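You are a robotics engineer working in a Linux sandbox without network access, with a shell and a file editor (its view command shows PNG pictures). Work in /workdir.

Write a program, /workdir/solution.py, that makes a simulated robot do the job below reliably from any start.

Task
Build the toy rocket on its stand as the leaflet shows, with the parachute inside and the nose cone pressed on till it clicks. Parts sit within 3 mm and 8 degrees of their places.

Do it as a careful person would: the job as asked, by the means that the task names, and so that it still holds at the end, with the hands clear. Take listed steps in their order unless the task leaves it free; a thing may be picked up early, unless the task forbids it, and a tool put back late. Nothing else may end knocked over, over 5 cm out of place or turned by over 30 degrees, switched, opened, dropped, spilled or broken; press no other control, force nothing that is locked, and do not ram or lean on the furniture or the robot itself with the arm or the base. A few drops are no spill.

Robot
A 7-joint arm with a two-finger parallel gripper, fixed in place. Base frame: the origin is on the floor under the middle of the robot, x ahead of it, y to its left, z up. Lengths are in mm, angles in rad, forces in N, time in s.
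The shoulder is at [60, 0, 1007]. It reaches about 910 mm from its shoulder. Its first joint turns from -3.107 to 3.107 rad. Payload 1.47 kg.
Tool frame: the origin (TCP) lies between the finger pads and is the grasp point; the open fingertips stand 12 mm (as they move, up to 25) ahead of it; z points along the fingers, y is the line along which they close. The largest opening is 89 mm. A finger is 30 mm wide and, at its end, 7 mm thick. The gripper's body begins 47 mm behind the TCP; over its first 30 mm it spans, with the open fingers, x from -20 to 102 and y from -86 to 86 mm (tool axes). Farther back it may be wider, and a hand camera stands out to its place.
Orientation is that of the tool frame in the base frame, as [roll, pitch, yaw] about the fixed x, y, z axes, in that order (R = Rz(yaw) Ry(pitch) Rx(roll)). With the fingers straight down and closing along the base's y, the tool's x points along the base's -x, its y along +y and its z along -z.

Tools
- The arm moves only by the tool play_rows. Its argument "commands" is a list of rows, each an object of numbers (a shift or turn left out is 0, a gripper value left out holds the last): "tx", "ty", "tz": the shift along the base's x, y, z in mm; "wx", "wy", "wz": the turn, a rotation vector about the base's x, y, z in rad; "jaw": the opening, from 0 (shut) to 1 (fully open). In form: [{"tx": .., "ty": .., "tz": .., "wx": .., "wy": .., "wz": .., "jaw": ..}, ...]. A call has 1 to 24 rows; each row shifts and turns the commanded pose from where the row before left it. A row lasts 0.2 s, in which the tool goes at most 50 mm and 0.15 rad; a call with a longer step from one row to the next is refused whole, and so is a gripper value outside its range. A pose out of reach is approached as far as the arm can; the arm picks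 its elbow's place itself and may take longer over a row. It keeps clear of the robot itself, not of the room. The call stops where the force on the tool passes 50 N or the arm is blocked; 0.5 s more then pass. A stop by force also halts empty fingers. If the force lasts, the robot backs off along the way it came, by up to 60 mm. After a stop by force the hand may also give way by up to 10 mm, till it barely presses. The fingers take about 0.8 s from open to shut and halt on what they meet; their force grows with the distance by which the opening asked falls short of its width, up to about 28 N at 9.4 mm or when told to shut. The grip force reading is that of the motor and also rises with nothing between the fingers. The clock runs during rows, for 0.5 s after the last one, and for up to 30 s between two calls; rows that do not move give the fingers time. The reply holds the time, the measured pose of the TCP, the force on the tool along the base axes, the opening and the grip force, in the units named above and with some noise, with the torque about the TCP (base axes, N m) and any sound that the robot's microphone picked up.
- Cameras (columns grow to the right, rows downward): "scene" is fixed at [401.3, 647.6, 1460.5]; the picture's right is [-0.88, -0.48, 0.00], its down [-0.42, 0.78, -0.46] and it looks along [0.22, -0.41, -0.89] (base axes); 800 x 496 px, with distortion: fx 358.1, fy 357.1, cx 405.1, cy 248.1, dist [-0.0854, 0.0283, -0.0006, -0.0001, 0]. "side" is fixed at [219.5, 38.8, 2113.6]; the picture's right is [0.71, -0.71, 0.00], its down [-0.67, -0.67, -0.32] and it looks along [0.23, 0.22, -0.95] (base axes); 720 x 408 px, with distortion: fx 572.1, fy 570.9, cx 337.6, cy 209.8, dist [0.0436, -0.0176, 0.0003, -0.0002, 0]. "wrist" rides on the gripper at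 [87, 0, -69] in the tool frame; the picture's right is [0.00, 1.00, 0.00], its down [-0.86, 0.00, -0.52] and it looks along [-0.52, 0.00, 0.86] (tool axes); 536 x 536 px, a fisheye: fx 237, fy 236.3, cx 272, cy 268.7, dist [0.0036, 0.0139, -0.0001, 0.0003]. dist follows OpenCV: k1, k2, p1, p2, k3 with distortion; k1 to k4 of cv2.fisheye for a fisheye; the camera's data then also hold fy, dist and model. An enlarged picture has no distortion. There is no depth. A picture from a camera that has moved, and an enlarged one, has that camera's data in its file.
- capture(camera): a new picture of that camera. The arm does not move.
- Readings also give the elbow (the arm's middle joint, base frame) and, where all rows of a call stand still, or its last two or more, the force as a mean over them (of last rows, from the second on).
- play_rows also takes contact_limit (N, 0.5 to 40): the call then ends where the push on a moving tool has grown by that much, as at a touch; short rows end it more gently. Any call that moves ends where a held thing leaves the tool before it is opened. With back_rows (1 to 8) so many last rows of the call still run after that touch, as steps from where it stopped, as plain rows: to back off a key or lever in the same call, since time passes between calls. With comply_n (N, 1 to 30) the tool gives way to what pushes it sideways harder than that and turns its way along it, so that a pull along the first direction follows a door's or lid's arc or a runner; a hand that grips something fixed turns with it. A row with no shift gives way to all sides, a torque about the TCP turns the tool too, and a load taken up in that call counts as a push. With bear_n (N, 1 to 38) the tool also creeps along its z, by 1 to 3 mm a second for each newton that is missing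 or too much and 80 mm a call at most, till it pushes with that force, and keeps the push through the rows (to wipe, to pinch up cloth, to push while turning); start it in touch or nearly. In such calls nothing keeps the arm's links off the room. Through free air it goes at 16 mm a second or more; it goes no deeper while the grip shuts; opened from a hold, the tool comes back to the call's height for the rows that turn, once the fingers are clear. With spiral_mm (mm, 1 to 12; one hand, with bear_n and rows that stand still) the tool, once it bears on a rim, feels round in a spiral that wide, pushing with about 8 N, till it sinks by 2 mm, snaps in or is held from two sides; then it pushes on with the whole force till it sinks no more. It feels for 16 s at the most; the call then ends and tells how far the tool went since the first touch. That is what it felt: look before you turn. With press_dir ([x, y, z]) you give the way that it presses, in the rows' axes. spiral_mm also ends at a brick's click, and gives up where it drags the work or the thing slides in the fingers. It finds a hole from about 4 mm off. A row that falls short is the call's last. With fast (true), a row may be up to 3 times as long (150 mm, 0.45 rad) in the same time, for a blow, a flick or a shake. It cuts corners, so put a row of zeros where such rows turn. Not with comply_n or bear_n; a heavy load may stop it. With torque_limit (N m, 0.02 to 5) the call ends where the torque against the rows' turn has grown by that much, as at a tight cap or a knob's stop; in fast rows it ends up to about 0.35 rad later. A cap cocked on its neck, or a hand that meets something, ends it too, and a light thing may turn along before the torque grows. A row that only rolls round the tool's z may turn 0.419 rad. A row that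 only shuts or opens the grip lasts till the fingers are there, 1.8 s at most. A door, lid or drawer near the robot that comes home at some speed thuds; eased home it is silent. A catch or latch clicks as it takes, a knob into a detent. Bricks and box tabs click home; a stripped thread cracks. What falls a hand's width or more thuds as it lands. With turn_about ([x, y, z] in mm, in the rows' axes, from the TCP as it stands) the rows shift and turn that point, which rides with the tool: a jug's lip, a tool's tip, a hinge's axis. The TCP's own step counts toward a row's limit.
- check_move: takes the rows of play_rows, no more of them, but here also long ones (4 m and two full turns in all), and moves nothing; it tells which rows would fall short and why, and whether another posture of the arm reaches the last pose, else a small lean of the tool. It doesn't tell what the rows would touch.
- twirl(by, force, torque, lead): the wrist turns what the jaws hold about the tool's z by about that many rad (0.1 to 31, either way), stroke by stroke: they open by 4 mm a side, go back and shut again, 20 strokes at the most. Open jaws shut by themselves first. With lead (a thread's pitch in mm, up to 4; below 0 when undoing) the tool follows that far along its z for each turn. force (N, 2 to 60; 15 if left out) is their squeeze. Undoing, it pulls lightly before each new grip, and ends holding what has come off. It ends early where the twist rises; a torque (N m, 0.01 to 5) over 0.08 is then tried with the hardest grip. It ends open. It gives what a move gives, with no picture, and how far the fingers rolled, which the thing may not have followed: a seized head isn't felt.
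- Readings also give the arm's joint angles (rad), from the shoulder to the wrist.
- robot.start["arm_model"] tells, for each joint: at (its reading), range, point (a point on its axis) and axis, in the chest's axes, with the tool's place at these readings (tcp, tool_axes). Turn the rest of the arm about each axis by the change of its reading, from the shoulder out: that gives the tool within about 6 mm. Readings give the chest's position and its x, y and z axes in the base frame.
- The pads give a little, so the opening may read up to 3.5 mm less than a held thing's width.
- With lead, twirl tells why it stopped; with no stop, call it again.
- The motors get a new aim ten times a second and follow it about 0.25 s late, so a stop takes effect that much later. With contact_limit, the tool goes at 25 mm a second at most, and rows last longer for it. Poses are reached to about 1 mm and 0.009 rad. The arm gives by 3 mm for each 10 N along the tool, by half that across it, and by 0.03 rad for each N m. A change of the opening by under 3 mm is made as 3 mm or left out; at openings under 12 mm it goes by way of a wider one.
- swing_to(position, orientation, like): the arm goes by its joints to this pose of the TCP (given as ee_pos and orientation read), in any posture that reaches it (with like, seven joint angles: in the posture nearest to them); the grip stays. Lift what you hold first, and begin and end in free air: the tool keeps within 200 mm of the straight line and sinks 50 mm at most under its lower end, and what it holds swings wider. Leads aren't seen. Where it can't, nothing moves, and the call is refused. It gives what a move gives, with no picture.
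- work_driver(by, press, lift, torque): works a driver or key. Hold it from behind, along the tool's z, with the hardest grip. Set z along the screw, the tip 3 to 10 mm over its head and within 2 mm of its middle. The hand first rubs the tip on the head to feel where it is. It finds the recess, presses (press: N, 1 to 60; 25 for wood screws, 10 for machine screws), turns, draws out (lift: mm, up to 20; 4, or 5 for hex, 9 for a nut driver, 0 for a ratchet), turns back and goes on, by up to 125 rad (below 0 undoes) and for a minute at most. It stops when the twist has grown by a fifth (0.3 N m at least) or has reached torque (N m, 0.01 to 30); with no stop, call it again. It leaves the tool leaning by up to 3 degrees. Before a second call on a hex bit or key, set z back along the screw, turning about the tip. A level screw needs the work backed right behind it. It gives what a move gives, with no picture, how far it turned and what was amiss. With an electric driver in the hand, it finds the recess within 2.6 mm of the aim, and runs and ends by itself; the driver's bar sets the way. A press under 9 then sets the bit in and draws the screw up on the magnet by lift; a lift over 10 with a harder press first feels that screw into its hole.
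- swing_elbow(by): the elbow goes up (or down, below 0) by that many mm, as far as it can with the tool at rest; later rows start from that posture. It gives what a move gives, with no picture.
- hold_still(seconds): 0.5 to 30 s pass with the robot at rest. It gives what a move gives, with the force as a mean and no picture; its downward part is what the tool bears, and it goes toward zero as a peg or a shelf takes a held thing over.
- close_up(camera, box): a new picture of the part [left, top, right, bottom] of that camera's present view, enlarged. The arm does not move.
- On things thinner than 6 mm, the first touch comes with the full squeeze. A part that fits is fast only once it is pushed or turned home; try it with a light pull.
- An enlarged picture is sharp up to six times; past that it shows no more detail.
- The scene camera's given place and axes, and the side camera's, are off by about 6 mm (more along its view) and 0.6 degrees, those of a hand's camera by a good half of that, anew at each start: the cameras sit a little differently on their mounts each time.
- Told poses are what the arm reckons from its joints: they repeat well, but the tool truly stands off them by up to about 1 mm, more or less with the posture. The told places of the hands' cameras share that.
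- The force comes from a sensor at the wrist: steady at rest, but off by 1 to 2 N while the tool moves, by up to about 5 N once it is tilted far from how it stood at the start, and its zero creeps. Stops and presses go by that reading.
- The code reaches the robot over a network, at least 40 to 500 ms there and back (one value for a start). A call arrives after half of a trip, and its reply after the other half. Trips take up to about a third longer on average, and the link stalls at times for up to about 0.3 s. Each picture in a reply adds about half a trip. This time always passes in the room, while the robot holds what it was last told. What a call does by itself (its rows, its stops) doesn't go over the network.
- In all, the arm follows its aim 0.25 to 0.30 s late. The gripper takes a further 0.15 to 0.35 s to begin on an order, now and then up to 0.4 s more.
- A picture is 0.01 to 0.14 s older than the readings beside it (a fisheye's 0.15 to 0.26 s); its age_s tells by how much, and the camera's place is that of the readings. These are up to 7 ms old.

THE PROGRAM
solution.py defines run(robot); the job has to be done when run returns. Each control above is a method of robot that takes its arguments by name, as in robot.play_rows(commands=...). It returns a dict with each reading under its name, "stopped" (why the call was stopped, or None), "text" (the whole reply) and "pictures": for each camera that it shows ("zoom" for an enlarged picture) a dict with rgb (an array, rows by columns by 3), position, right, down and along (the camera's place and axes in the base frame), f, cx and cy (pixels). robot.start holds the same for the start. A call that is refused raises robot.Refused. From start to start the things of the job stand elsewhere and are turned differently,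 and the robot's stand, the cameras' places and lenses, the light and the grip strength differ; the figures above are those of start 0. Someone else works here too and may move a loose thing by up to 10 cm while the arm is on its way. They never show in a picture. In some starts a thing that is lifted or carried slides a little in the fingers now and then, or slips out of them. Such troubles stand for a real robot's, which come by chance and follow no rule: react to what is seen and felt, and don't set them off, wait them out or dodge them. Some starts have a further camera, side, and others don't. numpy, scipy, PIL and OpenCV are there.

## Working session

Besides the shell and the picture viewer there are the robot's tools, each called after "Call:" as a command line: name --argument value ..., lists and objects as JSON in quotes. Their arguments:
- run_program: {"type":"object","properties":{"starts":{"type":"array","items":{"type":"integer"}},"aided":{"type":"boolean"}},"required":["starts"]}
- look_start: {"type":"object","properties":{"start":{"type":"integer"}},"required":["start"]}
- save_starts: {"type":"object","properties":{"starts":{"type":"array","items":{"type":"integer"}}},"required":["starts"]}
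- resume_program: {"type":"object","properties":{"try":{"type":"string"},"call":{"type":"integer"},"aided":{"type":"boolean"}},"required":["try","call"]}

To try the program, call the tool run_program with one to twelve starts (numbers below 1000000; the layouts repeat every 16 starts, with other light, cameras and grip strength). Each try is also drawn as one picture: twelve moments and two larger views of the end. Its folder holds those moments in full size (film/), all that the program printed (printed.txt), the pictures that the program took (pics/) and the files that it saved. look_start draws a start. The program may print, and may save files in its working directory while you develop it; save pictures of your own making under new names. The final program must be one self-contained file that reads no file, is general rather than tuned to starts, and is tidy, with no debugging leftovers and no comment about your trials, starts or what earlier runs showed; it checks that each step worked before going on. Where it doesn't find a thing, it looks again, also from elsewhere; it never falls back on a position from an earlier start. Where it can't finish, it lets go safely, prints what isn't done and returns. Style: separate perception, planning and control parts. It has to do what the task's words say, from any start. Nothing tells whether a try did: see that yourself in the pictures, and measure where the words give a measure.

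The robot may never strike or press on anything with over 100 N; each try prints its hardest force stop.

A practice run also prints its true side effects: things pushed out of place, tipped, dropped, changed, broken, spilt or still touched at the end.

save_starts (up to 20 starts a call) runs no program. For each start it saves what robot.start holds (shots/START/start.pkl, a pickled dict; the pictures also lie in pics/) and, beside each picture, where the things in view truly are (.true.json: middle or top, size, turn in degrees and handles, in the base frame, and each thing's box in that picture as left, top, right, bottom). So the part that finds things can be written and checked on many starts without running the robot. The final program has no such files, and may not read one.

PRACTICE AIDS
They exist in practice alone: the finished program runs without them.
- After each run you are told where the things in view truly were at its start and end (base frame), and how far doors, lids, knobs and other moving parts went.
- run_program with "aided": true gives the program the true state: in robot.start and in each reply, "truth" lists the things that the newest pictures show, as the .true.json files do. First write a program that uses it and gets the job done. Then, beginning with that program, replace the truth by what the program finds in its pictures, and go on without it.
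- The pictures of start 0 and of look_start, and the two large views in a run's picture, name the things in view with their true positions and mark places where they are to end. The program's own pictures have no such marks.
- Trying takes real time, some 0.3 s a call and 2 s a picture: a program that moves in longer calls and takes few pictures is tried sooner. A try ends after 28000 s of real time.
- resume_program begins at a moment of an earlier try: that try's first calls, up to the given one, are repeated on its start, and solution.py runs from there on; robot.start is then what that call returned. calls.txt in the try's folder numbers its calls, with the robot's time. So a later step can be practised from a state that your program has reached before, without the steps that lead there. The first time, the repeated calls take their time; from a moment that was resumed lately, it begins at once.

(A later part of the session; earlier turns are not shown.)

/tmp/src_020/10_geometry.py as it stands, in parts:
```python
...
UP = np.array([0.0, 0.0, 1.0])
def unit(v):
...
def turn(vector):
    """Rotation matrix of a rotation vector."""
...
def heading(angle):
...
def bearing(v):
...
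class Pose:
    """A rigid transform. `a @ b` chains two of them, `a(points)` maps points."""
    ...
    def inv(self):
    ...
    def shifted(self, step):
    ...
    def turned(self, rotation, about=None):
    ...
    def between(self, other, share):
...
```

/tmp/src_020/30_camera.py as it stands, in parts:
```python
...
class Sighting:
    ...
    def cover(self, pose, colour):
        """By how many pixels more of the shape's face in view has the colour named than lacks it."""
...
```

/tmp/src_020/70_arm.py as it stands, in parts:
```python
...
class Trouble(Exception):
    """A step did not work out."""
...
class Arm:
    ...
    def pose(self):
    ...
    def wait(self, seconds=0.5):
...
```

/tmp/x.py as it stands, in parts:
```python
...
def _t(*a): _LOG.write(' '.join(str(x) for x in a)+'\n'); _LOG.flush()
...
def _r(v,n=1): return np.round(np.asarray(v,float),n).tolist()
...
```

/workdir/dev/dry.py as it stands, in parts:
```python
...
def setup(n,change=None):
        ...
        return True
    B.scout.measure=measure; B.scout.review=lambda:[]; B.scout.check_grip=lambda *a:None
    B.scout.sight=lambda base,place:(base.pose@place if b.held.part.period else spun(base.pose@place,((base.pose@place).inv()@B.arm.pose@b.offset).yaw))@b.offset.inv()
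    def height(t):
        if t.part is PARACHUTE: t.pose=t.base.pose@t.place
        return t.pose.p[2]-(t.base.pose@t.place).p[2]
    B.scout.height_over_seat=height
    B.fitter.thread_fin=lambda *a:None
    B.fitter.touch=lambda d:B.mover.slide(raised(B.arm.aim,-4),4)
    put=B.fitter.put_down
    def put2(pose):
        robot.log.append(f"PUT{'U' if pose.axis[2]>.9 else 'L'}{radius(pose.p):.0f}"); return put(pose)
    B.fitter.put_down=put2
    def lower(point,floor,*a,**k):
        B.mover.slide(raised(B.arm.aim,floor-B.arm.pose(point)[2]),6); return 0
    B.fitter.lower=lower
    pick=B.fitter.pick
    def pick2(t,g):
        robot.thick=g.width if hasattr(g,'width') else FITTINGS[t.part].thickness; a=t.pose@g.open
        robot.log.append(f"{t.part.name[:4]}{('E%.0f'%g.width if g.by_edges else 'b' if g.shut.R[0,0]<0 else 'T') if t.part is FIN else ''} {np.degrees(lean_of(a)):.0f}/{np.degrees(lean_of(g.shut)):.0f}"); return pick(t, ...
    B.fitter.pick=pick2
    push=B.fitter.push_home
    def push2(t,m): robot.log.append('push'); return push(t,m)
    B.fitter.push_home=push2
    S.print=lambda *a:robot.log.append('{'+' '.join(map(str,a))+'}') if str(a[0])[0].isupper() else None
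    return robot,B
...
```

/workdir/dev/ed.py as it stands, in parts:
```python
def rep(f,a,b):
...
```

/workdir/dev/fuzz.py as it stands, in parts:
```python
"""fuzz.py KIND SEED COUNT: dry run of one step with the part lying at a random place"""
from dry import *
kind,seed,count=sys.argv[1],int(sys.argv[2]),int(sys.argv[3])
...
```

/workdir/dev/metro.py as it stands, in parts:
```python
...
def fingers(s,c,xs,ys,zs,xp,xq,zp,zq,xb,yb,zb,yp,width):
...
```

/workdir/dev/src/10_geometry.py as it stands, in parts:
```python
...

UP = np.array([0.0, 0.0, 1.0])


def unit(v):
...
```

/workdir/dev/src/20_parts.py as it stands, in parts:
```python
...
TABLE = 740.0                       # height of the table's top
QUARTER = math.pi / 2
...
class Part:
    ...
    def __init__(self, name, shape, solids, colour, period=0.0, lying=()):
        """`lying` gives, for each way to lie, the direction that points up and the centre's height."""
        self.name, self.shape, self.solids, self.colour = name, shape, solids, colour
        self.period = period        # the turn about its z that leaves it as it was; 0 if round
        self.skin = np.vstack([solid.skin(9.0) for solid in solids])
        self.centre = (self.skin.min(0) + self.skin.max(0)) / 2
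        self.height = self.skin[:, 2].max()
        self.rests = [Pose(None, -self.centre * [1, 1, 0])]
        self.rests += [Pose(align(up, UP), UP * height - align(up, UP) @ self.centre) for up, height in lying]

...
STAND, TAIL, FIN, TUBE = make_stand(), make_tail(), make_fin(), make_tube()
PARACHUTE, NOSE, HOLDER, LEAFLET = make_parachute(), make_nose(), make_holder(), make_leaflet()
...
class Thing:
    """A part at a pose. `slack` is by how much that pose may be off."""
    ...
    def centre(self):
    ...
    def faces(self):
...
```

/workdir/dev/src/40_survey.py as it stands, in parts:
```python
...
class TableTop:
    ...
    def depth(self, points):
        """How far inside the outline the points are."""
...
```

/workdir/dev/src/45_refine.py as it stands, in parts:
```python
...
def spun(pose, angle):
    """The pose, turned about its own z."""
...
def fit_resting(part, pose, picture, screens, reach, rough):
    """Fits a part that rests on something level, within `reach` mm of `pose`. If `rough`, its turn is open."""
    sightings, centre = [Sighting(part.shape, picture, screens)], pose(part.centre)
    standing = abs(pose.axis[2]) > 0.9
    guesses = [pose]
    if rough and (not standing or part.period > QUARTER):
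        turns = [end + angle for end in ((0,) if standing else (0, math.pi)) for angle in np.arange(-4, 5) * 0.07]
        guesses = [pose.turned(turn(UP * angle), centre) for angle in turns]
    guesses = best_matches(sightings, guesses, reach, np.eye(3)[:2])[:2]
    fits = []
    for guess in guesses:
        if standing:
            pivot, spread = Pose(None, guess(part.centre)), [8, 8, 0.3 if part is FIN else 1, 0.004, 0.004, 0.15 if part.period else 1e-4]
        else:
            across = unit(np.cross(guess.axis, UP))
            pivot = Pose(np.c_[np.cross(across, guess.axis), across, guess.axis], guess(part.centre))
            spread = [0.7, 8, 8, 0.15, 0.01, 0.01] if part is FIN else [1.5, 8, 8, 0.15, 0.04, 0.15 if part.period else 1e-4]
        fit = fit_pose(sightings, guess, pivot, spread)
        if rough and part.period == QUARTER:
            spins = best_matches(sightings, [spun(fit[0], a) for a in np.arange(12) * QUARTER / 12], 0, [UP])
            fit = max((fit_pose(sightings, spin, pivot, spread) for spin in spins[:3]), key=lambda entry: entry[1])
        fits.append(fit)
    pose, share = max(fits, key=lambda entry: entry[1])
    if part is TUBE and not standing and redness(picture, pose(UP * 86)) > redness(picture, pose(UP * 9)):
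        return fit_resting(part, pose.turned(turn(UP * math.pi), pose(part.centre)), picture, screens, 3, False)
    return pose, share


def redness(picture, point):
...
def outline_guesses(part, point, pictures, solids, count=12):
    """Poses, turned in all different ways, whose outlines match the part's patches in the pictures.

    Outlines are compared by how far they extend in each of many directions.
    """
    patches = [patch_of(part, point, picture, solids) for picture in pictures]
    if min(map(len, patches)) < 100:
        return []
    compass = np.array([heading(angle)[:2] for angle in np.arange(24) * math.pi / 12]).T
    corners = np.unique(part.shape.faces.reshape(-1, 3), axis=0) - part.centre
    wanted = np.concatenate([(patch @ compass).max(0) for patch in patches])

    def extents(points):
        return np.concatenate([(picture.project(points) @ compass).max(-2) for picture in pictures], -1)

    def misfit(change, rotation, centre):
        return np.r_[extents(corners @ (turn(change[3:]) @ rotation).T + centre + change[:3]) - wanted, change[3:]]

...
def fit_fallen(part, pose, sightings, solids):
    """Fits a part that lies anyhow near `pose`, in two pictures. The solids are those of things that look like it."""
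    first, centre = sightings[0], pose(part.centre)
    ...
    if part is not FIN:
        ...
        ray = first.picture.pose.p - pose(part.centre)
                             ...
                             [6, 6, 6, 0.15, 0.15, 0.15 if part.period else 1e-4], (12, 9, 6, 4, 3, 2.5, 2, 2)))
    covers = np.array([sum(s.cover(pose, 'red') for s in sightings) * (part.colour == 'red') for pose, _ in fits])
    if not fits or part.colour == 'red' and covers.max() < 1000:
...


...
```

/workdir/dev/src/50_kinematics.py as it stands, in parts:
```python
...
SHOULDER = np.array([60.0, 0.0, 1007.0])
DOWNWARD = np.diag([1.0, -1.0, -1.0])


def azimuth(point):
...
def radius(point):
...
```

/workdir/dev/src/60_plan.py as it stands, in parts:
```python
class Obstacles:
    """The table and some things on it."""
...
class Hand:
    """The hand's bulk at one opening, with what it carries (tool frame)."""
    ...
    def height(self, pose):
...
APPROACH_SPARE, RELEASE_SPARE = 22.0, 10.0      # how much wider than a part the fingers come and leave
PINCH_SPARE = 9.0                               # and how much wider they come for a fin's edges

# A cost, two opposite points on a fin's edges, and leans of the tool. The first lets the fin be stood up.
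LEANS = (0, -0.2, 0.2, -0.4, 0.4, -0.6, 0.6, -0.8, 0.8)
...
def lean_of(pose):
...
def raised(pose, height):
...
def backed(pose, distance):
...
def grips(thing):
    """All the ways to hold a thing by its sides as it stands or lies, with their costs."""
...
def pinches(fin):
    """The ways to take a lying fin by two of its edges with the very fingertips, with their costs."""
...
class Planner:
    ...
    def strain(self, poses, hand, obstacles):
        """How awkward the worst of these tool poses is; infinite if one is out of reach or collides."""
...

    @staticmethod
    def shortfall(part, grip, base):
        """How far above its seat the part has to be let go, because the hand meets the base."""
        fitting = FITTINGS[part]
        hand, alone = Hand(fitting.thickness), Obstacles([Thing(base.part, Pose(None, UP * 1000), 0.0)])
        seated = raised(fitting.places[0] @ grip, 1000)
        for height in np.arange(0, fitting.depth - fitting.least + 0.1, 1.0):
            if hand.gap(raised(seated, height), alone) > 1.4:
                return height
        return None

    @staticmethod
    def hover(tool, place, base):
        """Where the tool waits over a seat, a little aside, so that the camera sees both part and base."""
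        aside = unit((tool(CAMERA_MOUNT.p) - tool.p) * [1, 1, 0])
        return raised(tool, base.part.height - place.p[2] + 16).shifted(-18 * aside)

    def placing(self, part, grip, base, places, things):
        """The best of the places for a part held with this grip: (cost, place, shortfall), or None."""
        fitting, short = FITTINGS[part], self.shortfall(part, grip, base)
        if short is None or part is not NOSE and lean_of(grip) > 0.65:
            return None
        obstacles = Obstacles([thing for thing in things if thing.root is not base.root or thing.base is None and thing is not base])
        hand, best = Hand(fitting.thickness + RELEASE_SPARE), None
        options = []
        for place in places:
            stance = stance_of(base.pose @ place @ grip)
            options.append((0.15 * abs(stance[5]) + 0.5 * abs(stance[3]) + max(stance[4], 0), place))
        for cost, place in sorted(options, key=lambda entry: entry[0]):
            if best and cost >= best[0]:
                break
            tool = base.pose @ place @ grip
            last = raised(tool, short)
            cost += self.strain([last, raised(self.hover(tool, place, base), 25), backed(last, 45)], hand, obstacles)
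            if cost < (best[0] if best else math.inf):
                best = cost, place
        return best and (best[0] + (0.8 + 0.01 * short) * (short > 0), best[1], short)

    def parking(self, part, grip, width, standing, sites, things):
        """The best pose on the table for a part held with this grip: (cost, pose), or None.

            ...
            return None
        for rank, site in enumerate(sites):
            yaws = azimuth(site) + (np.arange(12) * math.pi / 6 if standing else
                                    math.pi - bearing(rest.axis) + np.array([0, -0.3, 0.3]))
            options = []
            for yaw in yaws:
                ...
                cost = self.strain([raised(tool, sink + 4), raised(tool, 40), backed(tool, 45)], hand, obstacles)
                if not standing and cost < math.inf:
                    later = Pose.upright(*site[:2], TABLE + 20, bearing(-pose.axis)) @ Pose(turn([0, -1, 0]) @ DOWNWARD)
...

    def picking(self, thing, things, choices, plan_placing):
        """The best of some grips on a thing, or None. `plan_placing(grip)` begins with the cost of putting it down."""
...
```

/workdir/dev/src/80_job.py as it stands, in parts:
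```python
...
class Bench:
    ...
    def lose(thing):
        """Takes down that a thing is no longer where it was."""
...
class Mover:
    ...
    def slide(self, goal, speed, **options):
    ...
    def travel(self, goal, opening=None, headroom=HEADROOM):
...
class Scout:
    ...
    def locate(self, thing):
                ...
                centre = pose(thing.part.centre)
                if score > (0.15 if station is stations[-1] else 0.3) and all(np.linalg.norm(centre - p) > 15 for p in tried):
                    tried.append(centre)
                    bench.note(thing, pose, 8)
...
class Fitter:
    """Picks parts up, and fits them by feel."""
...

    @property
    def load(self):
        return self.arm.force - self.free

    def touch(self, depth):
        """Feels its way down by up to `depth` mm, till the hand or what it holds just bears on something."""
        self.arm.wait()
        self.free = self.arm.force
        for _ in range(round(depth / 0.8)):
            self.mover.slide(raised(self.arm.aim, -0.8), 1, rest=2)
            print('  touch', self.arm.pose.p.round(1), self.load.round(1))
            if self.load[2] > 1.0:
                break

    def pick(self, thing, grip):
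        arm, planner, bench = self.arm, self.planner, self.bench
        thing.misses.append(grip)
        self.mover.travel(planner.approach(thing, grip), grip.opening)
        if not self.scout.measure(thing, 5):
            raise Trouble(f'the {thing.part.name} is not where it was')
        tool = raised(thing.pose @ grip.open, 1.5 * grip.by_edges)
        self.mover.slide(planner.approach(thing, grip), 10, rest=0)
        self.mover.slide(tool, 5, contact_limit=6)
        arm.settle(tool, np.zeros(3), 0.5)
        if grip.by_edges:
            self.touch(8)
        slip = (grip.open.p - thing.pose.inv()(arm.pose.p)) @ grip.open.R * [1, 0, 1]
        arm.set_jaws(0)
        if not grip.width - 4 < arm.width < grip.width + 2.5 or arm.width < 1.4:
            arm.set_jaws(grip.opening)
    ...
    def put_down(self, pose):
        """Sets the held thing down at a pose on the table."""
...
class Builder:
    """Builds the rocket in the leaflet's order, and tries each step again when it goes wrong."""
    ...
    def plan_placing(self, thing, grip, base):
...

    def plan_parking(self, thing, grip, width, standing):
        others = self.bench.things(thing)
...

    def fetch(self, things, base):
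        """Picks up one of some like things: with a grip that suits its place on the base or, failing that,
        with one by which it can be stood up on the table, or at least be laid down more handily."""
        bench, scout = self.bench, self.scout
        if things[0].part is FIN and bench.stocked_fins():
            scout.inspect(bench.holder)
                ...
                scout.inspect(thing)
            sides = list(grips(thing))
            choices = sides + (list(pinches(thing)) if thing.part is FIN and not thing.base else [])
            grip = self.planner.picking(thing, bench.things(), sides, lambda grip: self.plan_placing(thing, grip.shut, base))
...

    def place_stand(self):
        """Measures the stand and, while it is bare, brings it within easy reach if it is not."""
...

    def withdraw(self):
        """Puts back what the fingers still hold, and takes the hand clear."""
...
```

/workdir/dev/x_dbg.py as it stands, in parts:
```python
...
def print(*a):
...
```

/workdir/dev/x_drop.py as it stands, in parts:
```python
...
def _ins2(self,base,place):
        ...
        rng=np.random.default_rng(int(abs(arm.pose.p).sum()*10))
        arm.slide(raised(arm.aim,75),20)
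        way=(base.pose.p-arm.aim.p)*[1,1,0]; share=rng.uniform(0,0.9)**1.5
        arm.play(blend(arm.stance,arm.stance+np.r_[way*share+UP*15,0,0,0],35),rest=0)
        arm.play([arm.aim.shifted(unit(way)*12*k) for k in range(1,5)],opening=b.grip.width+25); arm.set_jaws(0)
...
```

View /workdir/view/m.png

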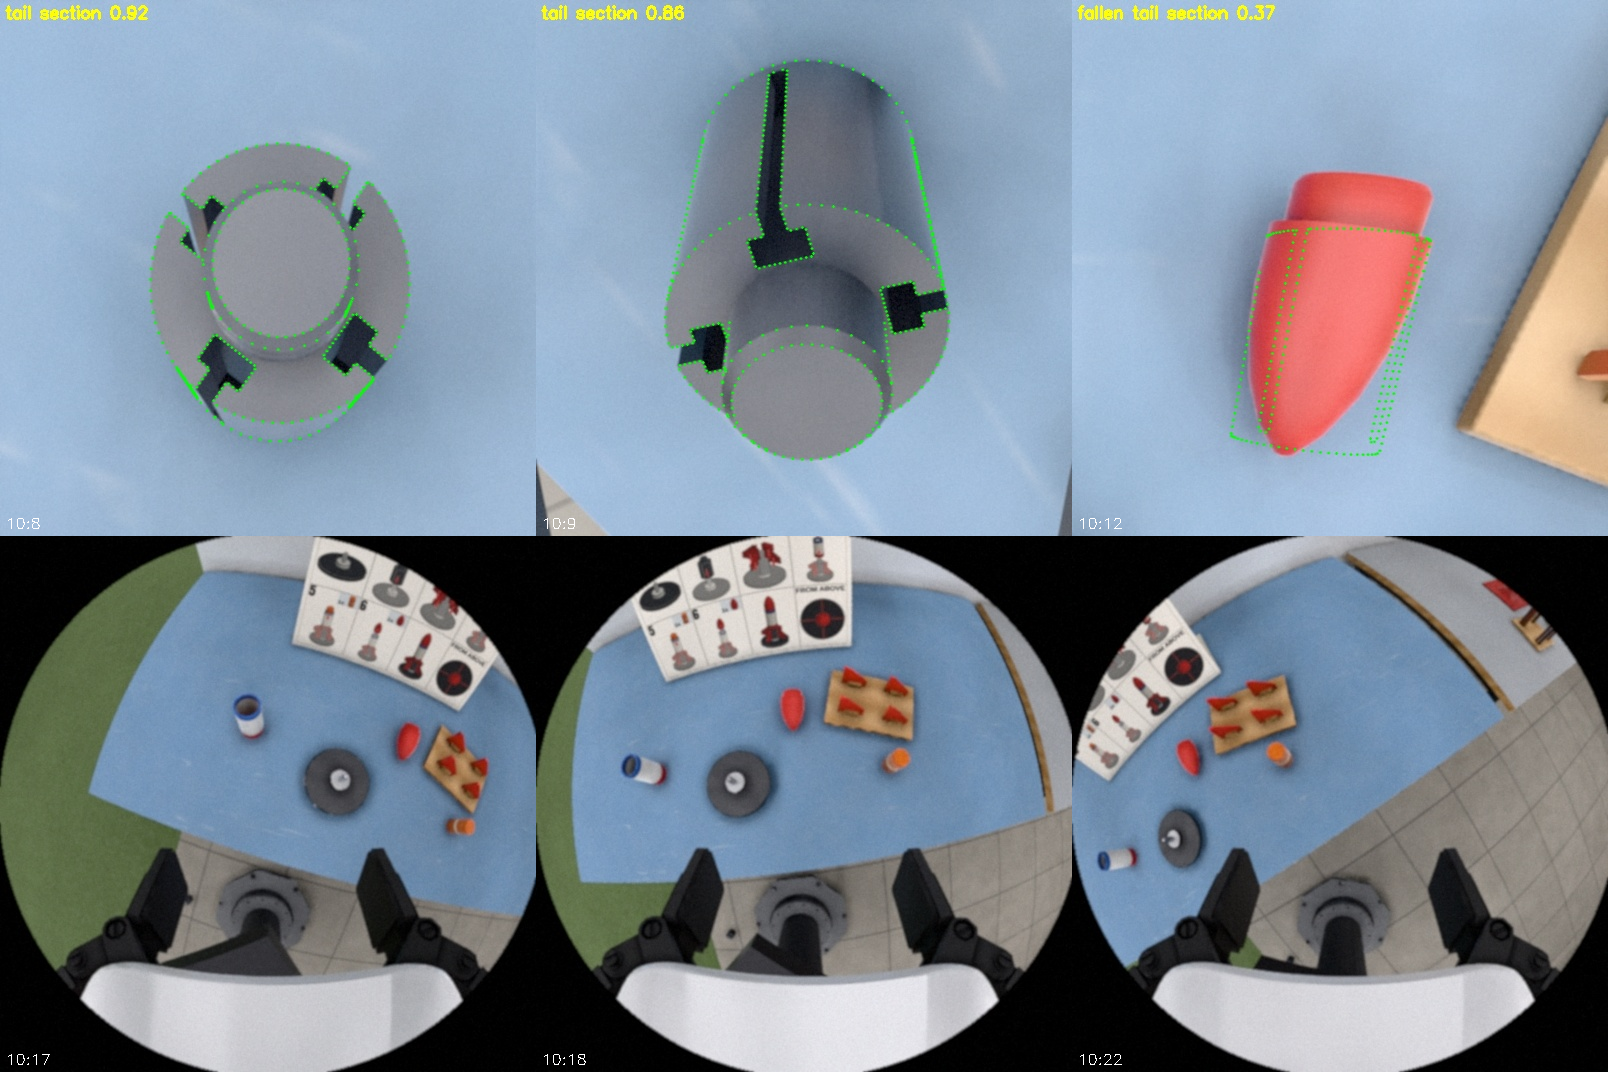

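```bash
cd /workdir/dev && python3 - <<'E'
from ed import *
P='60_plan.py'; J='80_job.py'
rep('20_parts.py','''        self.height = self.skin[:, 2].max()
''','''        self.height = self.skin[:, 2].max()
        self.corners = np.unique(shape.faces.reshape(-1, 3), axis=0)
''')
rep('45_refine.py',"corners = np.unique(part.shape.faces.reshape(-1, 3), axis=0) - part.centre","corners = part.corners - part.centre")
rep('45_refine.py','''    if part is TUBE and not standing and redness(picture, pose(UP * 86)) > redness(picture, pose(UP * 9)):
        return fit_resting(part, pose.turned(turn(UP * math.pi), pose(part.centre)), picture, screens, 3, False)
    return pose, share
''','''    if part is TUBE and (rough or not standing):
        front = 21 * unit(pose.inv()(picture.pose.p) * [1, 1, 0])
        if redness(picture, pose(front + UP * 86)) > redness(picture, pose(front + UP * 9)) + 0.3:
            return fit_resting(part, pose @ Pose(DOWNWARD, UP * 95), picture, screens, 3, False)
    return pose, share
''')
rep('50_kinematics.py','DOWNWARD = np.diag([1.0, -1.0, -1.0])\n','')
rep('10_geometry.py','UP = np.array([0.0, 0.0, 1.0])\n','UP = np.array([0.0, 0.0, 1.0])\nDOWNWARD = np.diag([1.0, -1.0, -1.0])\n')
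rep('45_refine.py','''    covers = np.array([sum(s.cover(pose, 'red') for s in sightings)''','''    fits = [fit for fit in fits if fit[0](part.corners)[:, 2].min() > TABLE - 8]
    covers = np.array([sum(s.cover(pose, 'red') for s in sightings)''')
between(P,'    def parking(','        for rank, site in enumerate(sites):','''    @staticmethod
    def resting(part, grip, manner):
        """The pose in which a part held with this grip comes down on the table, over the origin."""
        if manner is ANYHOW:        # a fin is tilted, so that it falls flat
            rest = Pose(turn([0.4 * (part is FIN), 0, 0]) @ DOWNWARD @ grip.R.T)
            return rest.shifted(UP * (TABLE - rest(part.corners)[:, 2].min()) - rest(part.centre) * [1, 1, 0])
        spins = [0] if manner is STANDING or part is FIN else np.arange(36) * math.pi / 18
        rests = [spun(rest, spin) for rest in (part.rests[:1] if manner is STANDING else part.rests[1:]) for spin in spins]
        return raised(min(rests, key=lambda rest: lean_of(rest @ grip)), TABLE)

    def parking(self, part, grip, width, manner, sites, things):
        """The best pose on the table for a part held with this grip: (cost, pose), or None.

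        If it is to lie, its top points toward the robot, from where it is easily stood up.
        """
        rest, hand, obstacles = self.resting(part, grip, manner), Hand(width + RELEASE_SPARE), Obstacles(things)
        sink = max(0, -hand.height(rest @ grip))       # the fingertips may meet the table a little before the part
        if lean_of(rest @ grip) > 0.95 or sink > {STANDING: 3, LYING: 10, ANYHOW: 30}[manner]:
            return None
''')
rep(P,'''            yaws = azimuth(site) + (np.arange(12) * math.pi / 6 if standing else
                                    math.pi - bearing(rest.axis) + np.array([0, -0.3, 0.3]))
''','''            yaws = azimuth(site) + (math.pi - bearing(rest.axis) + np.array([0, -0.3, 0.3]) if manner is LYING else
                                    np.arange(12) * math.pi / 6)
''')
rep(P,'if not standing and cost < math.inf:','if manner is LYING and cost < math.inf:')
rep(P,'''PINCH_SPARE = 9.0                               # and how much wider they come for a fin's edges
''','''PINCH_SPARE = 9.0                               # and how much wider they come for a fin's edges
STANDING, LYING, ANYHOW = 'standing', 'lying', 'anyhow'     # the manners in which a part is set down
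''')
rep(P,'''    @staticmethod
    def sites(''','''    @staticmethod
    def escapes(thing, others, table):
        """The level shifts by which a thing can slide to where there is more room, the best first."""
        skin, floor = thing.pose(thing.part.skin) + UP * 4, thing.floor
        obstacles, bulk = Obstacles(others), np.vstack([other.pose(other.part.skin) for other in others])
        bulk = bulk[bulk[:, 2] > floor + 4]
        easy = thing.pose.R[:, 1 if thing.part is FIN else 2]       # this way a fin topples, and a round part won't roll
        options, least = [], min(0, obstacles.gap(skin)) - 0.5
        for way in map(heading, np.arange(24) * math.pi / 12):
            for length in range(10, 121, 10):
                end = thing.centre + length * way
                if obstacles.gap(skin + length * way) < least:
                    break
                room = (np.hypot(*(bulk - end)[:, :2].T) - 0.55 * np.minimum(bulk[:, 2] - floor, 130)).min()
                cost = max(0, 55 - room) + 0.2 * length - 30 * abs(way @ easy)
                cost += max(0, abs(radius(end) - 520) - 160) + 3 * max(0, 60 - table.depth(end))
                if length >= 30:
                    options.append((cost, length * way))
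        return [shift for _, shift in sorted(options, key=lambda entry: entry[0])]

    def nudging(self, thing, things, table):
        """How to push a thing that offers no grip with the shut fingers: (the tool's pose, its shift), or None."""
        others = [other for other in things if other is not thing]
        hand, obstacles, itself = Hand(0), Obstacles(others), Obstacles([Thing(thing.part, thing.pose, 0.0)])
        level = thing.floor + np.clip(0.3 * np.ptp(thing.pose(thing.part.corners)[:, 2]), 2.5, 10)
        leans = [0 * UP] + [lean * heading(k * QUARTER) for lean in (0.35, 0.7) for k in range(4)]
        for shift in self.escapes(thing, others, table)[:80]:
            way, options = unit(shift), []
            for lean, side in itertools.product(leans, (-1, 1)):
                axes = turn(UP * bearing(way)) @ turn(lean) @ turn(UP * side * QUARTER) @ DOWNWARD
                tips = hand.fingers @ axes.T
                tool = Pose(axes, np.r_[thing.centre[:2], level] - tips[tips[:, 2] < tips[:, 2].min() + 0.5].mean(0))
                for gap in range(15, 100, 5):
                    start = tool.shifted(-gap * way)
                    if min(itself.gap(pose(hand.fingers), 10) for pose in (raised(start, 4), backed(start, 20))) > 4:
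                        stroke = shift + 4 * way
                        path = [start, backed(start, 70), start.shifted(stroke / 2), start.shifted(stroke)]
                        if itself.gap(start(hand.rest)) > 10:
                            options.append((self.strain(path, hand, obstacles) + np.linalg.norm(lean), start, stroke))
                        break
            best = min(options, key=lambda entry: entry[0], default=[math.inf])
            if best[0] < math.inf:
                return best[1:]
        return None

    @staticmethod
    def sites(''')
rep('20_parts.py','''    @property
    def upright(self):''','''    @property
    def floor(self):
        """The height of what it rests on."""
        return max(TABLE, self.pose(self.part.corners)[:, 2].min())

    @property
    def upright(self):''')
# job
between(J,'    def touch(self','    def pick(self','''    def touch(self, depth):
        """Feels its way down by up to `depth` mm. Tells whether the hand or what it holds has come to bear on something."""
        self.arm.wait()
        self.free = self.arm.force
        for _ in range(round(depth / 0.8)):
            self.mover.slide(raised(self.arm.aim, -0.8), 1, rest=2)
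            print('  touch', self.arm.pose.p.round(1), self.load.round(1))
            if self.load[2] > 1.0:
                return True
        return False

    def nudge(self, thing, tool, shift):
        """Pushes a thing along with the shut fingers. For a flat one they go just clear of what it lies on."""
        arm, mover = self.arm, self.mover
        mover.travel(backed(tool, 70), 0)
        mover.slide(raised(tool, 2), 5, contact_limit=5)
        if mover.hand().height(tool) + TABLE - thing.floor < 4 and self.touch(6):
            tool = raised(arm.aim, 0.5 * self.load[2] + 0.7)
        mover.slide(tool, 2, rest=0)
        thing.pose = thing.pose.shifted(shift)
        self.bench.lose(thing)
        mover.slide(tool.shifted(shift), 4, contact_limit=6)
        mover.slide(backed(arm.aim, 70).shifted(-5 * unit(shift)), 12)

''')
between(J,'    def plan_parking(','    def fetch(','''    def plan_parking(self, thing, grip, width, manner):
        others = self.bench.things(thing)
        sites = self.planner.sites(thing.centre, others, self.bench.table, 160)
        return self.planner.parking(thing.part, grip, width, manner, sites, others)

    def plan_picking(self, thing, base):
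        """A grip that suits the thing's place on the base or, failing that, one by which it can be stood up
        on the table, or at least be laid down more handily. None if there is no such grip."""
        things, sides = self.bench.things(), list(grips(thing))
        choices = sides + (list(pinches(thing)) if thing.part is FIN and not thing.base else [])
        grip = self.planner.picking(thing, things, sides, lambda grip: self.plan_placing(thing, grip.shut, base))
        for manner in (STANDING, LYING):
            grip = grip or self.planner.picking(thing, things, choices,
                                                lambda grip: self.plan_parking(thing, grip.shut, grip.width, manner))
        return grip

''')
between(J,'    def fetch(','        bench, scout = self.bench, self.scout\n        if things[0].part is FIN','''    def fetch(self, things, base):
        """Picks up one of some like things. If none can be gripped as it lies, one is pushed into the open."""
''')
between(J,'            sides = list(grips(thing))\n','    def place_stand(','''            grip = (thing.base or len(thing.misses) < 4) and self.plan_picking(thing, base)
            if grip:
                return self.fitter.pick(thing, grip)
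        for thing in things:
            plan = not thing.base and self.planner.nudging(thing, bench.things(), bench.table)
            if plan:
                self.fitter.nudge(thing, *plan)
                raise Trouble(f'the {thing.part.name} could not be gripped where it was')
        raise Trouble(f'there is no way to grip the {things[0].part.name}')

    def park(self):
        """Sets what is held down on a free spot, upright if the grip allows."""
        bench = self.bench
        if not bench.held:
            return
        bench.held.pose = self.arm.pose @ bench.offset
        for manner in (STANDING, LYING, ANYHOW):
            plan = self.plan_parking(bench.held, bench.offset.inv(), bench.grip.width, manner)
            if plan:
                return self.fitter.put_down(plan[1])
        raise Trouble(f'there is no place for the {bench.held.part.name}')

''')
rep(J,'''                if score > (0.15 if station is stations[-1] else 0.3) and all(np.linalg.norm(centre - p) > 15 for p in tried):
''','''                new = radius(centre) < 900 and all(np.linalg.norm(centre - p) > 15 for p in tried)
                if new and score > (0.15 if station is stations[-1] else 0.3):
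''')
rep('x_dummy' if 0 else J,"def withdraw(self):","def withdraw(self):") if 0 else None
s=open('x_dbg.py').read().replace("'drag'","'nudge'"); open('x_dbg.py','w').write(s)
s=open('sm.py').read().replace(">> drag",">> nudge"); open('sm.py','w').write(s)
s=open('x_drop.py').read().replace("arm.slide(raised(arm.aim,75),20)","arm.slide(raised(arm.aim,75+(110 if t.part in (NOSE,PARACHUTE) else 0)*rng.integers(2)),20)").replace("share=rng.uniform(0,0.9)**1.5","share=rng.uniform(0,0.9)**1.5\n        if t.part in (NOSE,PARACHUTE) and arm.aim.p[2]<TABLE+200: share=min(share,max(0,1-170/np.linalg.norm(way)))")
open('x_drop.py','w').write(s)
E
bash build.sh x_none.py; sed -i 's/^    push=B.fitter.push_home/    def nudge2(t,tool,shift,f=B.fitter.nudge):\n        robot.log.append(f"NUDGE{np.linalg.norm(shift):.0f}\/{np.degrees(lean_of(tool)):.0f}"); robot.thick=0; after=t.pose.shifted(shift); f(t,tool,shift); t.pose=after\n        if t.part is FIN and abs(after.R[2,1])<0.8: t.pose=Pose.upright(*t.centre[:2],TABLE,1.0)@FIN.rests[1]\n        elif b.holder.part.distance(b.holder.pose.inv()(np.r_[t.centre[:2],TABLE+5]))>10 and np.linalg.norm((t.centre-b.stand.pose.p)[:2])>70: t.pose=raised(after,TABLE-t.floor)\n    B.fitter.nudge=nudge2\n    push=B.fitter.push_home/; s/B.fitter.touch=lambda d:B.mover.slide(raised(B.arm.aim,-4),4)/B.fitter.touch=lambda d:B.mover.slide(raised(B.arm.aim,-min(4,d-4)),4)/' dry.py
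sed -i 's/try: B.advance(b.fins if name==.fin. else \[t\],base)/try: B.persist(B.advance,b.fins if name=="fin" else [t],base)/' fuzz.py
sed -i 's/^from dry import \*/from dry import *\ndef _persist(self,step,*a):\n    for left in (3,2,1,0):\n        try: return step(*a)\n        except Trouble as e:\n            if not left or "no way to grip" in str(e): raise\nBuilder.persist=_persist/' fuzz.py
time G='FAIL|NUDGE|Error' bash fz.sh fin:holder tail:table 40
```

```text
== fin:holder: 1 fails of 40
7 r638 y60 FAIL there is no way to grip the fin | 1s
29 r691 y1 NUDGE34/0 finE48 3/90 PUTL508 finE48 58/32 PUTU490 finb 0/0 | 8s
== tail:table: 1 fails of 40
5 r820 y-158 FAIL there is no way to grip the tail section | 4s
27 r352 y-160 NUDGE84/0 tail 12/78 PUTL637 tail 36/54 PUTU602 tail 0/0 | 7s
29 r542 y22 NUDGE104/0 tail 18/72 PUTL524 tail 48/42 PUTU489 tail 0/0 | 7s
real	5m46.157s
user	8m24.100s
sys	0m0.475s
```

```bash
cd /workdir/dev && cat /tmp/map.py | head -40; python3 /tmp/map.py fin:holder:7 tail:table:5 2>&1 | tail -3
```

```text
import sys; args=sys.argv[1:]; sys.path.insert(0,'/workdir/dev')
src=open('/workdir/dev/fuzz.py').read().replace("t.pose=pose;","t.pose=pose; P0=pose;")
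ims=[]
for a in args:
    kind,k=a.rsplit(':',1); sys.argv=['x',kind,k,'1']; exec(src)
    im=np.full((520,520,3),255,np.uint8)
    f=lambda p:(np.c_[260-np.asarray(p)[:,1]*0.36+ b.table.corners[:,1].mean()*0.36,500-np.asarray(p)[:,0]*0.42]).astype(np.int32)
    f=lambda p:(np.c_[260-(np.asarray(p)[:,1]-P0.p[1]*0.6)*0.5,510-np.asarray(p)[:,0]*0.5]).astype(np.int32)
    cv2.polylines(im,[f(b.table.corners)],True,(200,100,0))
    for o in b.things(t)+[Thing(t.part,P0)]:
        for s in o.solids: cv2.polylines(im,[cv2.convexHull(f(s.skin(6)))],True,(0,0,255) if o.pose is P0 else (0,0,0))
    cv2.circle(im,tuple(f([SHOULDER])[0].tolist()),5,(0,0,0),-1)
    for s in B.planner.sites(P0.p,b.things(t),b.table,160): cv2.circle(im,tuple(f([s])[0].tolist()),3,(0,160,0),-1)
    cv2.putText(im,a,(5,15),0,0.5,(0,0,0)); ims.append(im)
from mont import mont
mont(ims,3,'/workdir/view/m.png')
7 r638 y60 FAIL there is no way to grip the fin | 1s
5 r820 y-158 FAIL there is no way to grip the tail section | 4s
```

View /workdir/view/m.png

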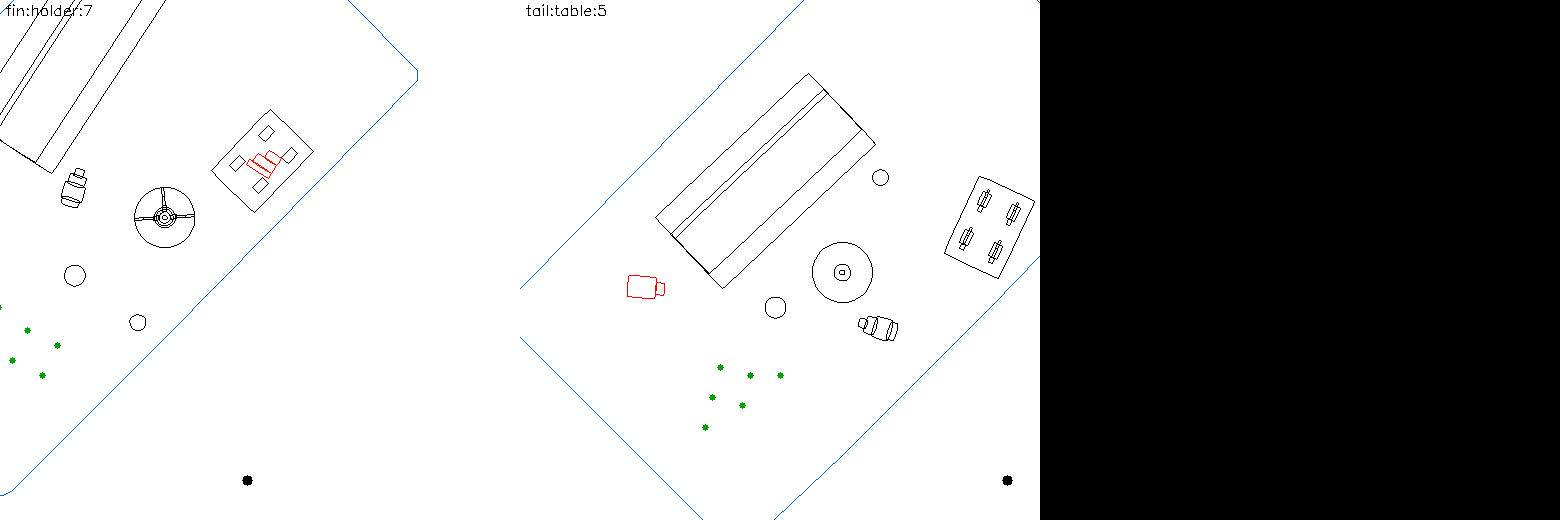

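```bash
cd /workdir/dev && python3 - <<'E'
from ed import *
P='60_plan.py'; J='80_job.py'
between(P,'        options, least = [], min(0, obstacles.gap(skin)) - 0.5','                if length >= 30','''        options, before = [], min(0, obstacles.gap(skin))
        for way in map(heading, np.arange(24) * math.pi / 12):
            squeeze = 0.0
            for length in range(10, 121, 10):
                end, squeeze = thing.centre + length * way, max(squeeze, before - obstacles.gap(skin + length * way))
                if squeeze > 5:
                    break
                room = (np.hypot(*(bulk - end)[:, :2].T) - 0.55 * np.minimum(bulk[:, 2] - floor, 130)).min()
                cost = max(0, 55 - room) + 0.2 * length + 10 * squeeze - 30 * abs(way @ easy)
                cost += max(0, abs(radius(end) - 520) - 160) + 3 * max(0, 60 - table.depth(end))
''')
rep(P,'for lean in (0.35, 0.7) for k','for lean in (0.35, 0.7, 1.0) for k')
rep(P,'for shift in self.escapes(thing, others, table)[:80]:','for shift in self.escapes(thing, others, table):')
E
bash build.sh x_none.py; python3 fuzz.py fin:holder 7 1; python3 fuzz.py tail:table 5 1
cat > x_nudge.py <<'E'

# ---- practice only: refuses the first grip on each fallen part, to try the nudge
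_pp=Builder.plan_picking; _nudged=set()
def _pp2(self,thing,base):
    if _done.get(id(thing)) and id(thing) not in _nudged and not thing.base:
        _nudged.add(id(thing)); return None
    return _pp(self,thing,base)
Builder.plan_picking=_pp2
_ng=Fitter.nudge
def _ng2(self,thing,tool,shift):
    _t('  nudging',thing.part.name,'from',_r(thing.centre),'up',_r(thing.pose.R[2],2),'to',_r(thing.centre+shift),'lean %.0f'%math.degrees(lean_of(tool))); return _ng(self,thing,tool,shift)
Fitter.nudge=_ng2
E
cat x_dbg.py x_drop.py x_nudge.py > /tmp/x.py; bash build.sh /tmp/x.py
```

```text
7 r638 y60 NUDGE34/0 finE51 3/90 PUTL485 finE48 58/32 PUTU467 finb 0/0 | 14s
5 r820 y-158 NUDGE34/40 NUDGE34/57 NUDGE34/57 NUDGE34/40 FAIL the tail section could not be gripped where it was | 26s
```

Call:
run_program --starts '[5,7,12,3]'

```text
start 5: the program ran to its end; ended at 1961 s after 1014 calls; force stops 0; side effects: rocket nose on the floor; picture: runs/023_start5/film.png
truly, at the start (base frame, mm): rocket stand middle [474.0, 331.0, 768.0], turned -142.0 degrees; tail section middle [383.0, 604.0, 776.0], turned 114.0 degrees; rocket fin middle [516.0, 25.0, 778.0], turned -25.0 degrees; rocket fin middle [542.0, 83.0, 778.0], turned -25.0 degrees; rocket fin middle [592.0, -10.0, 778.0], turned -25.0 degrees; rocket fin middle [619.0, 49.0, 778.0], turned -25.0 degrees; body tube middle [407.0, 464.0, 787.0], turned 100.0 degrees; rolled parachute middle [662.0, 252.0, 771.0], turned 134.0 degrees; nose cone middle [365.0, 262.0, 759.0], turned 131.0 degrees; fin holder middle [566.0, 37.0, 752.0], turned -25.0 degrees
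truly, at the end (base frame, mm): rocket stand middle [474.0, 331.0, 768.0], turned -142.0 degrees; tail section middle [474.0, 331.0, 802.0], turned 128.0 degrees; rocket fin middle [502.0, 353.0, 795.0], turned 38.0 degrees; rocket fin middle [451.0, 359.0, 795.0], turned 128.0 degrees; rocket fin middle [497.0, 303.0, 796.0], turned -51.0 degrees; rocket fin middle [445.0, 308.0, 795.0], turned -142.0 degrees; body tube middle [474.0, 331.0, 869.0], turned 174.0 degrees; rolled parachute middle [475.0, 332.0, 871.0], turned 163.0 degrees; nose cone middle [549.0, 119.0, 20.0], turned -163.0 degrees; leaflet middle [656.0, 480.0, 873.0], turned -47.0 degrees
Trying again: the tail section slipped out of the fingers
Trying again: the tail section could not be gripped where it was
Trying again: the fin slipped out of the fingers
Trying again: the fin slipped out of the fingers
Trying again: the fin slipped out of the fingers
Trying again: the fin slipped out of the fingers
Trying again: the fin could not be gripped where it was
Trying again: the body tube slipped out of the fingers
Trying again: the body tube is not where it was
Trying again: the body tube is not in its place
Trying again: the body tube could not be gripped where it was
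Trying again: the parachute slipped out of the fingers
Trying again: the parachute could not be gripped where it was
Trying again: the nose cone slipped out of the fingers
Trying again: a part was not found
Trying again: a part was not found
Trying again: a part was not found
Trying again: a part was not found
Trying again: a part was not found
Trying again: a part was not found
Trying again: a part was not found
Trying again: a part was not found
Trying again: a part was not found
Trying again: a part was not found
Trying again: a part was not found
Trying again: a part was not found
Trying again: a part was not found
Not done: a part was not found

start 7: the program ran to its end; ended at 904 s after 470 calls; force stops 0; side effects: none; picture: runs/023_start7/film.png
truly, at the start (base frame, mm): rocket stand middle [587.0, 165.0, 768.0], turned -86.0 degrees; tail section middle [544.0, 9.0, 776.0], turned 71.0 degrees; rocket fin middle [647.0, -25.0, 778.0], turned -44.0 degrees; rocket fin middle [691.0, 21.0, 778.0], turned -44.0 degrees; rocket fin middle [708.0, -83.0, 778.0], turned -44.0 degrees; rocket fin middle [752.0, -37.0, 778.0], turned -44.0 degrees; body tube middle [469.0, 344.0, 787.0], turned 5.0 degrees; rolled parachute middle [378.0, 217.0, 771.0], turned -100.0 degrees; nose cone middle [648.0, 343.0, 759.0], turned 42.0 degrees; fin holder middle [699.0, -30.0, 752.0], turned -44.0 degrees
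truly, at the end (base frame, mm): rocket stand middle [587.0, 165.0, 768.0], turned -86.0 degrees; tail section middle [587.0, 165.0, 802.0], turned 96.0 degrees; rocket fin middle [647.0, -26.0, 778.0], turned -43.0 degrees; rocket fin middle [590.0, 129.0, 795.0], turned -84.0 degrees; rocket fin middle [651.0, -11.0, 776.0], turned -148.0 degrees; rocket fin middle [550.0, 162.0, 795.0], turned -175.0 degrees; body tube middle [469.0, 344.0, 787.0], turned 5.0 degrees; rolled parachute middle [378.0, 217.0, 771.0], turned -100.0 degrees; nose cone middle [648.0, 343.0, 759.0], turned 42.0 degrees; fin holder middle [698.0, -31.0, 752.0], turned -43.0 degrees
Trying again: the tail section slipped out of the fingers
Trying again: the tail section could not be gripped where it was
Trying again: the fin slipped out of the fingers
Trying again: the fin slipped out of the fingers
Trying again: the fin slipped out of the fingers
Trying again: the fin could not be gripped where it was
Trying again: the fin could not be gripped where it was
Trying again: there is no way to grip the fin
Trying again: there is no way to grip the fin
Trying again: there is no way to grip the fin
Trying again: there is no way to grip the fin
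Trying again: there is no way to grip the fin
Trying again: there is no way to grip the fin
Trying again: there is no way to grip the fin
Trying again: there is no way to grip the fin
Trying again: there is no way to grip the fin
Trying again: there is no way to grip the fin
Trying again: there is no way to grip the fin
Trying again: there is no way to grip the fin
Trying again: there is no way to grip the fin
Not done: there is no way to grip the fin

start 12: the program ran to its end; ended at 1414 s after 807 calls; force stops 0; side effects: none; picture: runs/023_start12/film.png
truly, at the start (base frame, mm): rocket stand middle [536.0, -94.0, 768.0], turned 4.0 degrees; tail section middle [346.0, 241.0, 776.0], turned -15.0 degrees; rocket fin middle [427.0, -248.0, 778.0], turned -82.0 degrees; rocket fin middle [490.0, -240.0, 778.0], turned -82.0 degrees; rocket fin middle [438.0, -332.0, 778.0], turned -82.0 degrees; rocket fin middle [502.0, -323.0, 778.0], turned -82.0 degrees; body tube middle [415.0, 182.0, 787.0], turned -30.0 degrees; rolled parachute middle [321.0, 17.0, 771.0], turned -21.0 degrees; nose cone middle [414.0, -5.0, 759.0], turned -85.0 degrees; fin holder middle [464.0, -284.0, 752.0], turned -82.0 degrees
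truly, at the end (base frame, mm): rocket stand middle [536.0, -94.0, 768.0], turned 4.0 degrees; tail section middle [536.0, -94.0, 802.0], turned -176.0 degrees; rocket fin middle [538.0, -130.0, 795.0], turned -86.0 degrees; rocket fin middle [572.0, -91.0, 795.0], turned 4.0 degrees; rocket fin middle [550.0, -210.0, 743.0], turned -51.0 degrees; rocket fin middle [534.0, -58.0, 795.0], turned 93.0 degrees; body tube middle [537.0, -94.0, 869.0], turned -56.0 degrees; rolled parachute middle [538.0, -94.0, 871.0], turned -29.0 degrees; nose cone middle [537.0, -94.0, 942.0], turned 27.0 degrees; fin holder middle [464.0, -284.0, 752.0], turned -82.0 degrees; leaflet middle [780.0, -208.0, 873.0], turned -81.0 degrees
Trying again: the tail section slipped out of the fingers
Trying again: the tail section could not be gripped where it was
Trying again: the fin slipped out of the fingers
Trying again: the fin slipped out of the fingers
Trying again: the fin slipped out of the fingers
Trying again: the fin slipped out of the fingers
Trying again: the fin could not be gripped where it was
Trying again: the body tube slipped out of the fingers
Trying again: the body tube could not be gripped where it was
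Trying again: the parachute slipped out of the fingers
Trying again: the parachute could not be gripped where it was
Trying again: the nose cone slipped out of the fingers
Trying again: the nose cone could not be gripped where it was

start 3: the program ran to its end; ended at 1111 s after 612 calls; force stops 0; side effects: none; picture: runs/023_start3/film.png
truly, at the start (base frame, mm): rocket stand middle [473.0, 423.0, 768.0], turned 48.0 degrees; tail section middle [246.0, 431.0, 776.0], turned -156.0 degrees; rocket fin middle [505.0, 101.0, 778.0], turned -50.0 degrees; rocket fin middle [555.0, 142.0, 778.0], turned -50.0 degrees; rocket fin middle [559.0, 37.0, 778.0], turned -50.0 degrees; rocket fin middle [608.0, 77.0, 778.0], turned -50.0 degrees; body tube middle [338.0, 542.0, 787.0], turned 72.0 degrees; rolled parachute middle [590.0, 253.0, 771.0], turned -138.0 degrees; nose cone middle [379.0, 341.0, 759.0], turned -12.0 degrees
truly, at the end (base frame, mm): rocket stand middle [473.0, 423.0, 768.0], turned 48.0 degrees; tail section middle [473.0, 424.0, 802.0], turned -132.0 degrees; rocket fin middle [350.0, 310.0, 764.0], turned 57.0 degrees; rocket fin middle [447.0, 448.0, 795.0], turned 138.0 degrees; rocket fin middle [500.0, 400.0, 796.0], turned -42.0 degrees; rocket fin middle [449.0, 397.0, 795.0], turned -132.0 degrees; body tube middle [338.0, 542.0, 787.0], turned 72.0 degrees; rolled parachute middle [590.0, 253.0, 771.0], turned -138.0 degrees; nose cone middle [379.0, 341.0, 759.0], turned -12.0 degrees; fin holder middle [555.0, 90.0, 752.0], turned -50.0 degrees
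Trying again: the tail section slipped out of the fingers
Trying again: the tail section could not be gripped where it was
Trying again: the fin slipped out of the fingers
Trying again: the fin slipped out of the fingers
Trying again: the fin slipped out of the fingers
Trying again: the fin could not be gripped where it was
Trying again: the fin slipped out of the fingers
Trying again: the fin could not be gripped where it was
Trying again: there is no way to grip the fin
Trying again: there is no way to grip the fin
Trying again: there is no way to grip the fin
Trying again: there is no way to grip the fin
Trying again: there is no way to grip the fin
Trying again: there is no way to grip the fin
Trying again: there is no way to grip the fin
Trying again: there is no way to grip the fin
Trying again: there is no way to grip the fin
Trying again: there is no way to grip the fin
Trying again: there is no way to grip the fin
Trying again: there is no way to grip the fin
Trying again: there is no way to grip the fin
Trying again: the fin is not where it was
Not done: the fin is not where it was
```

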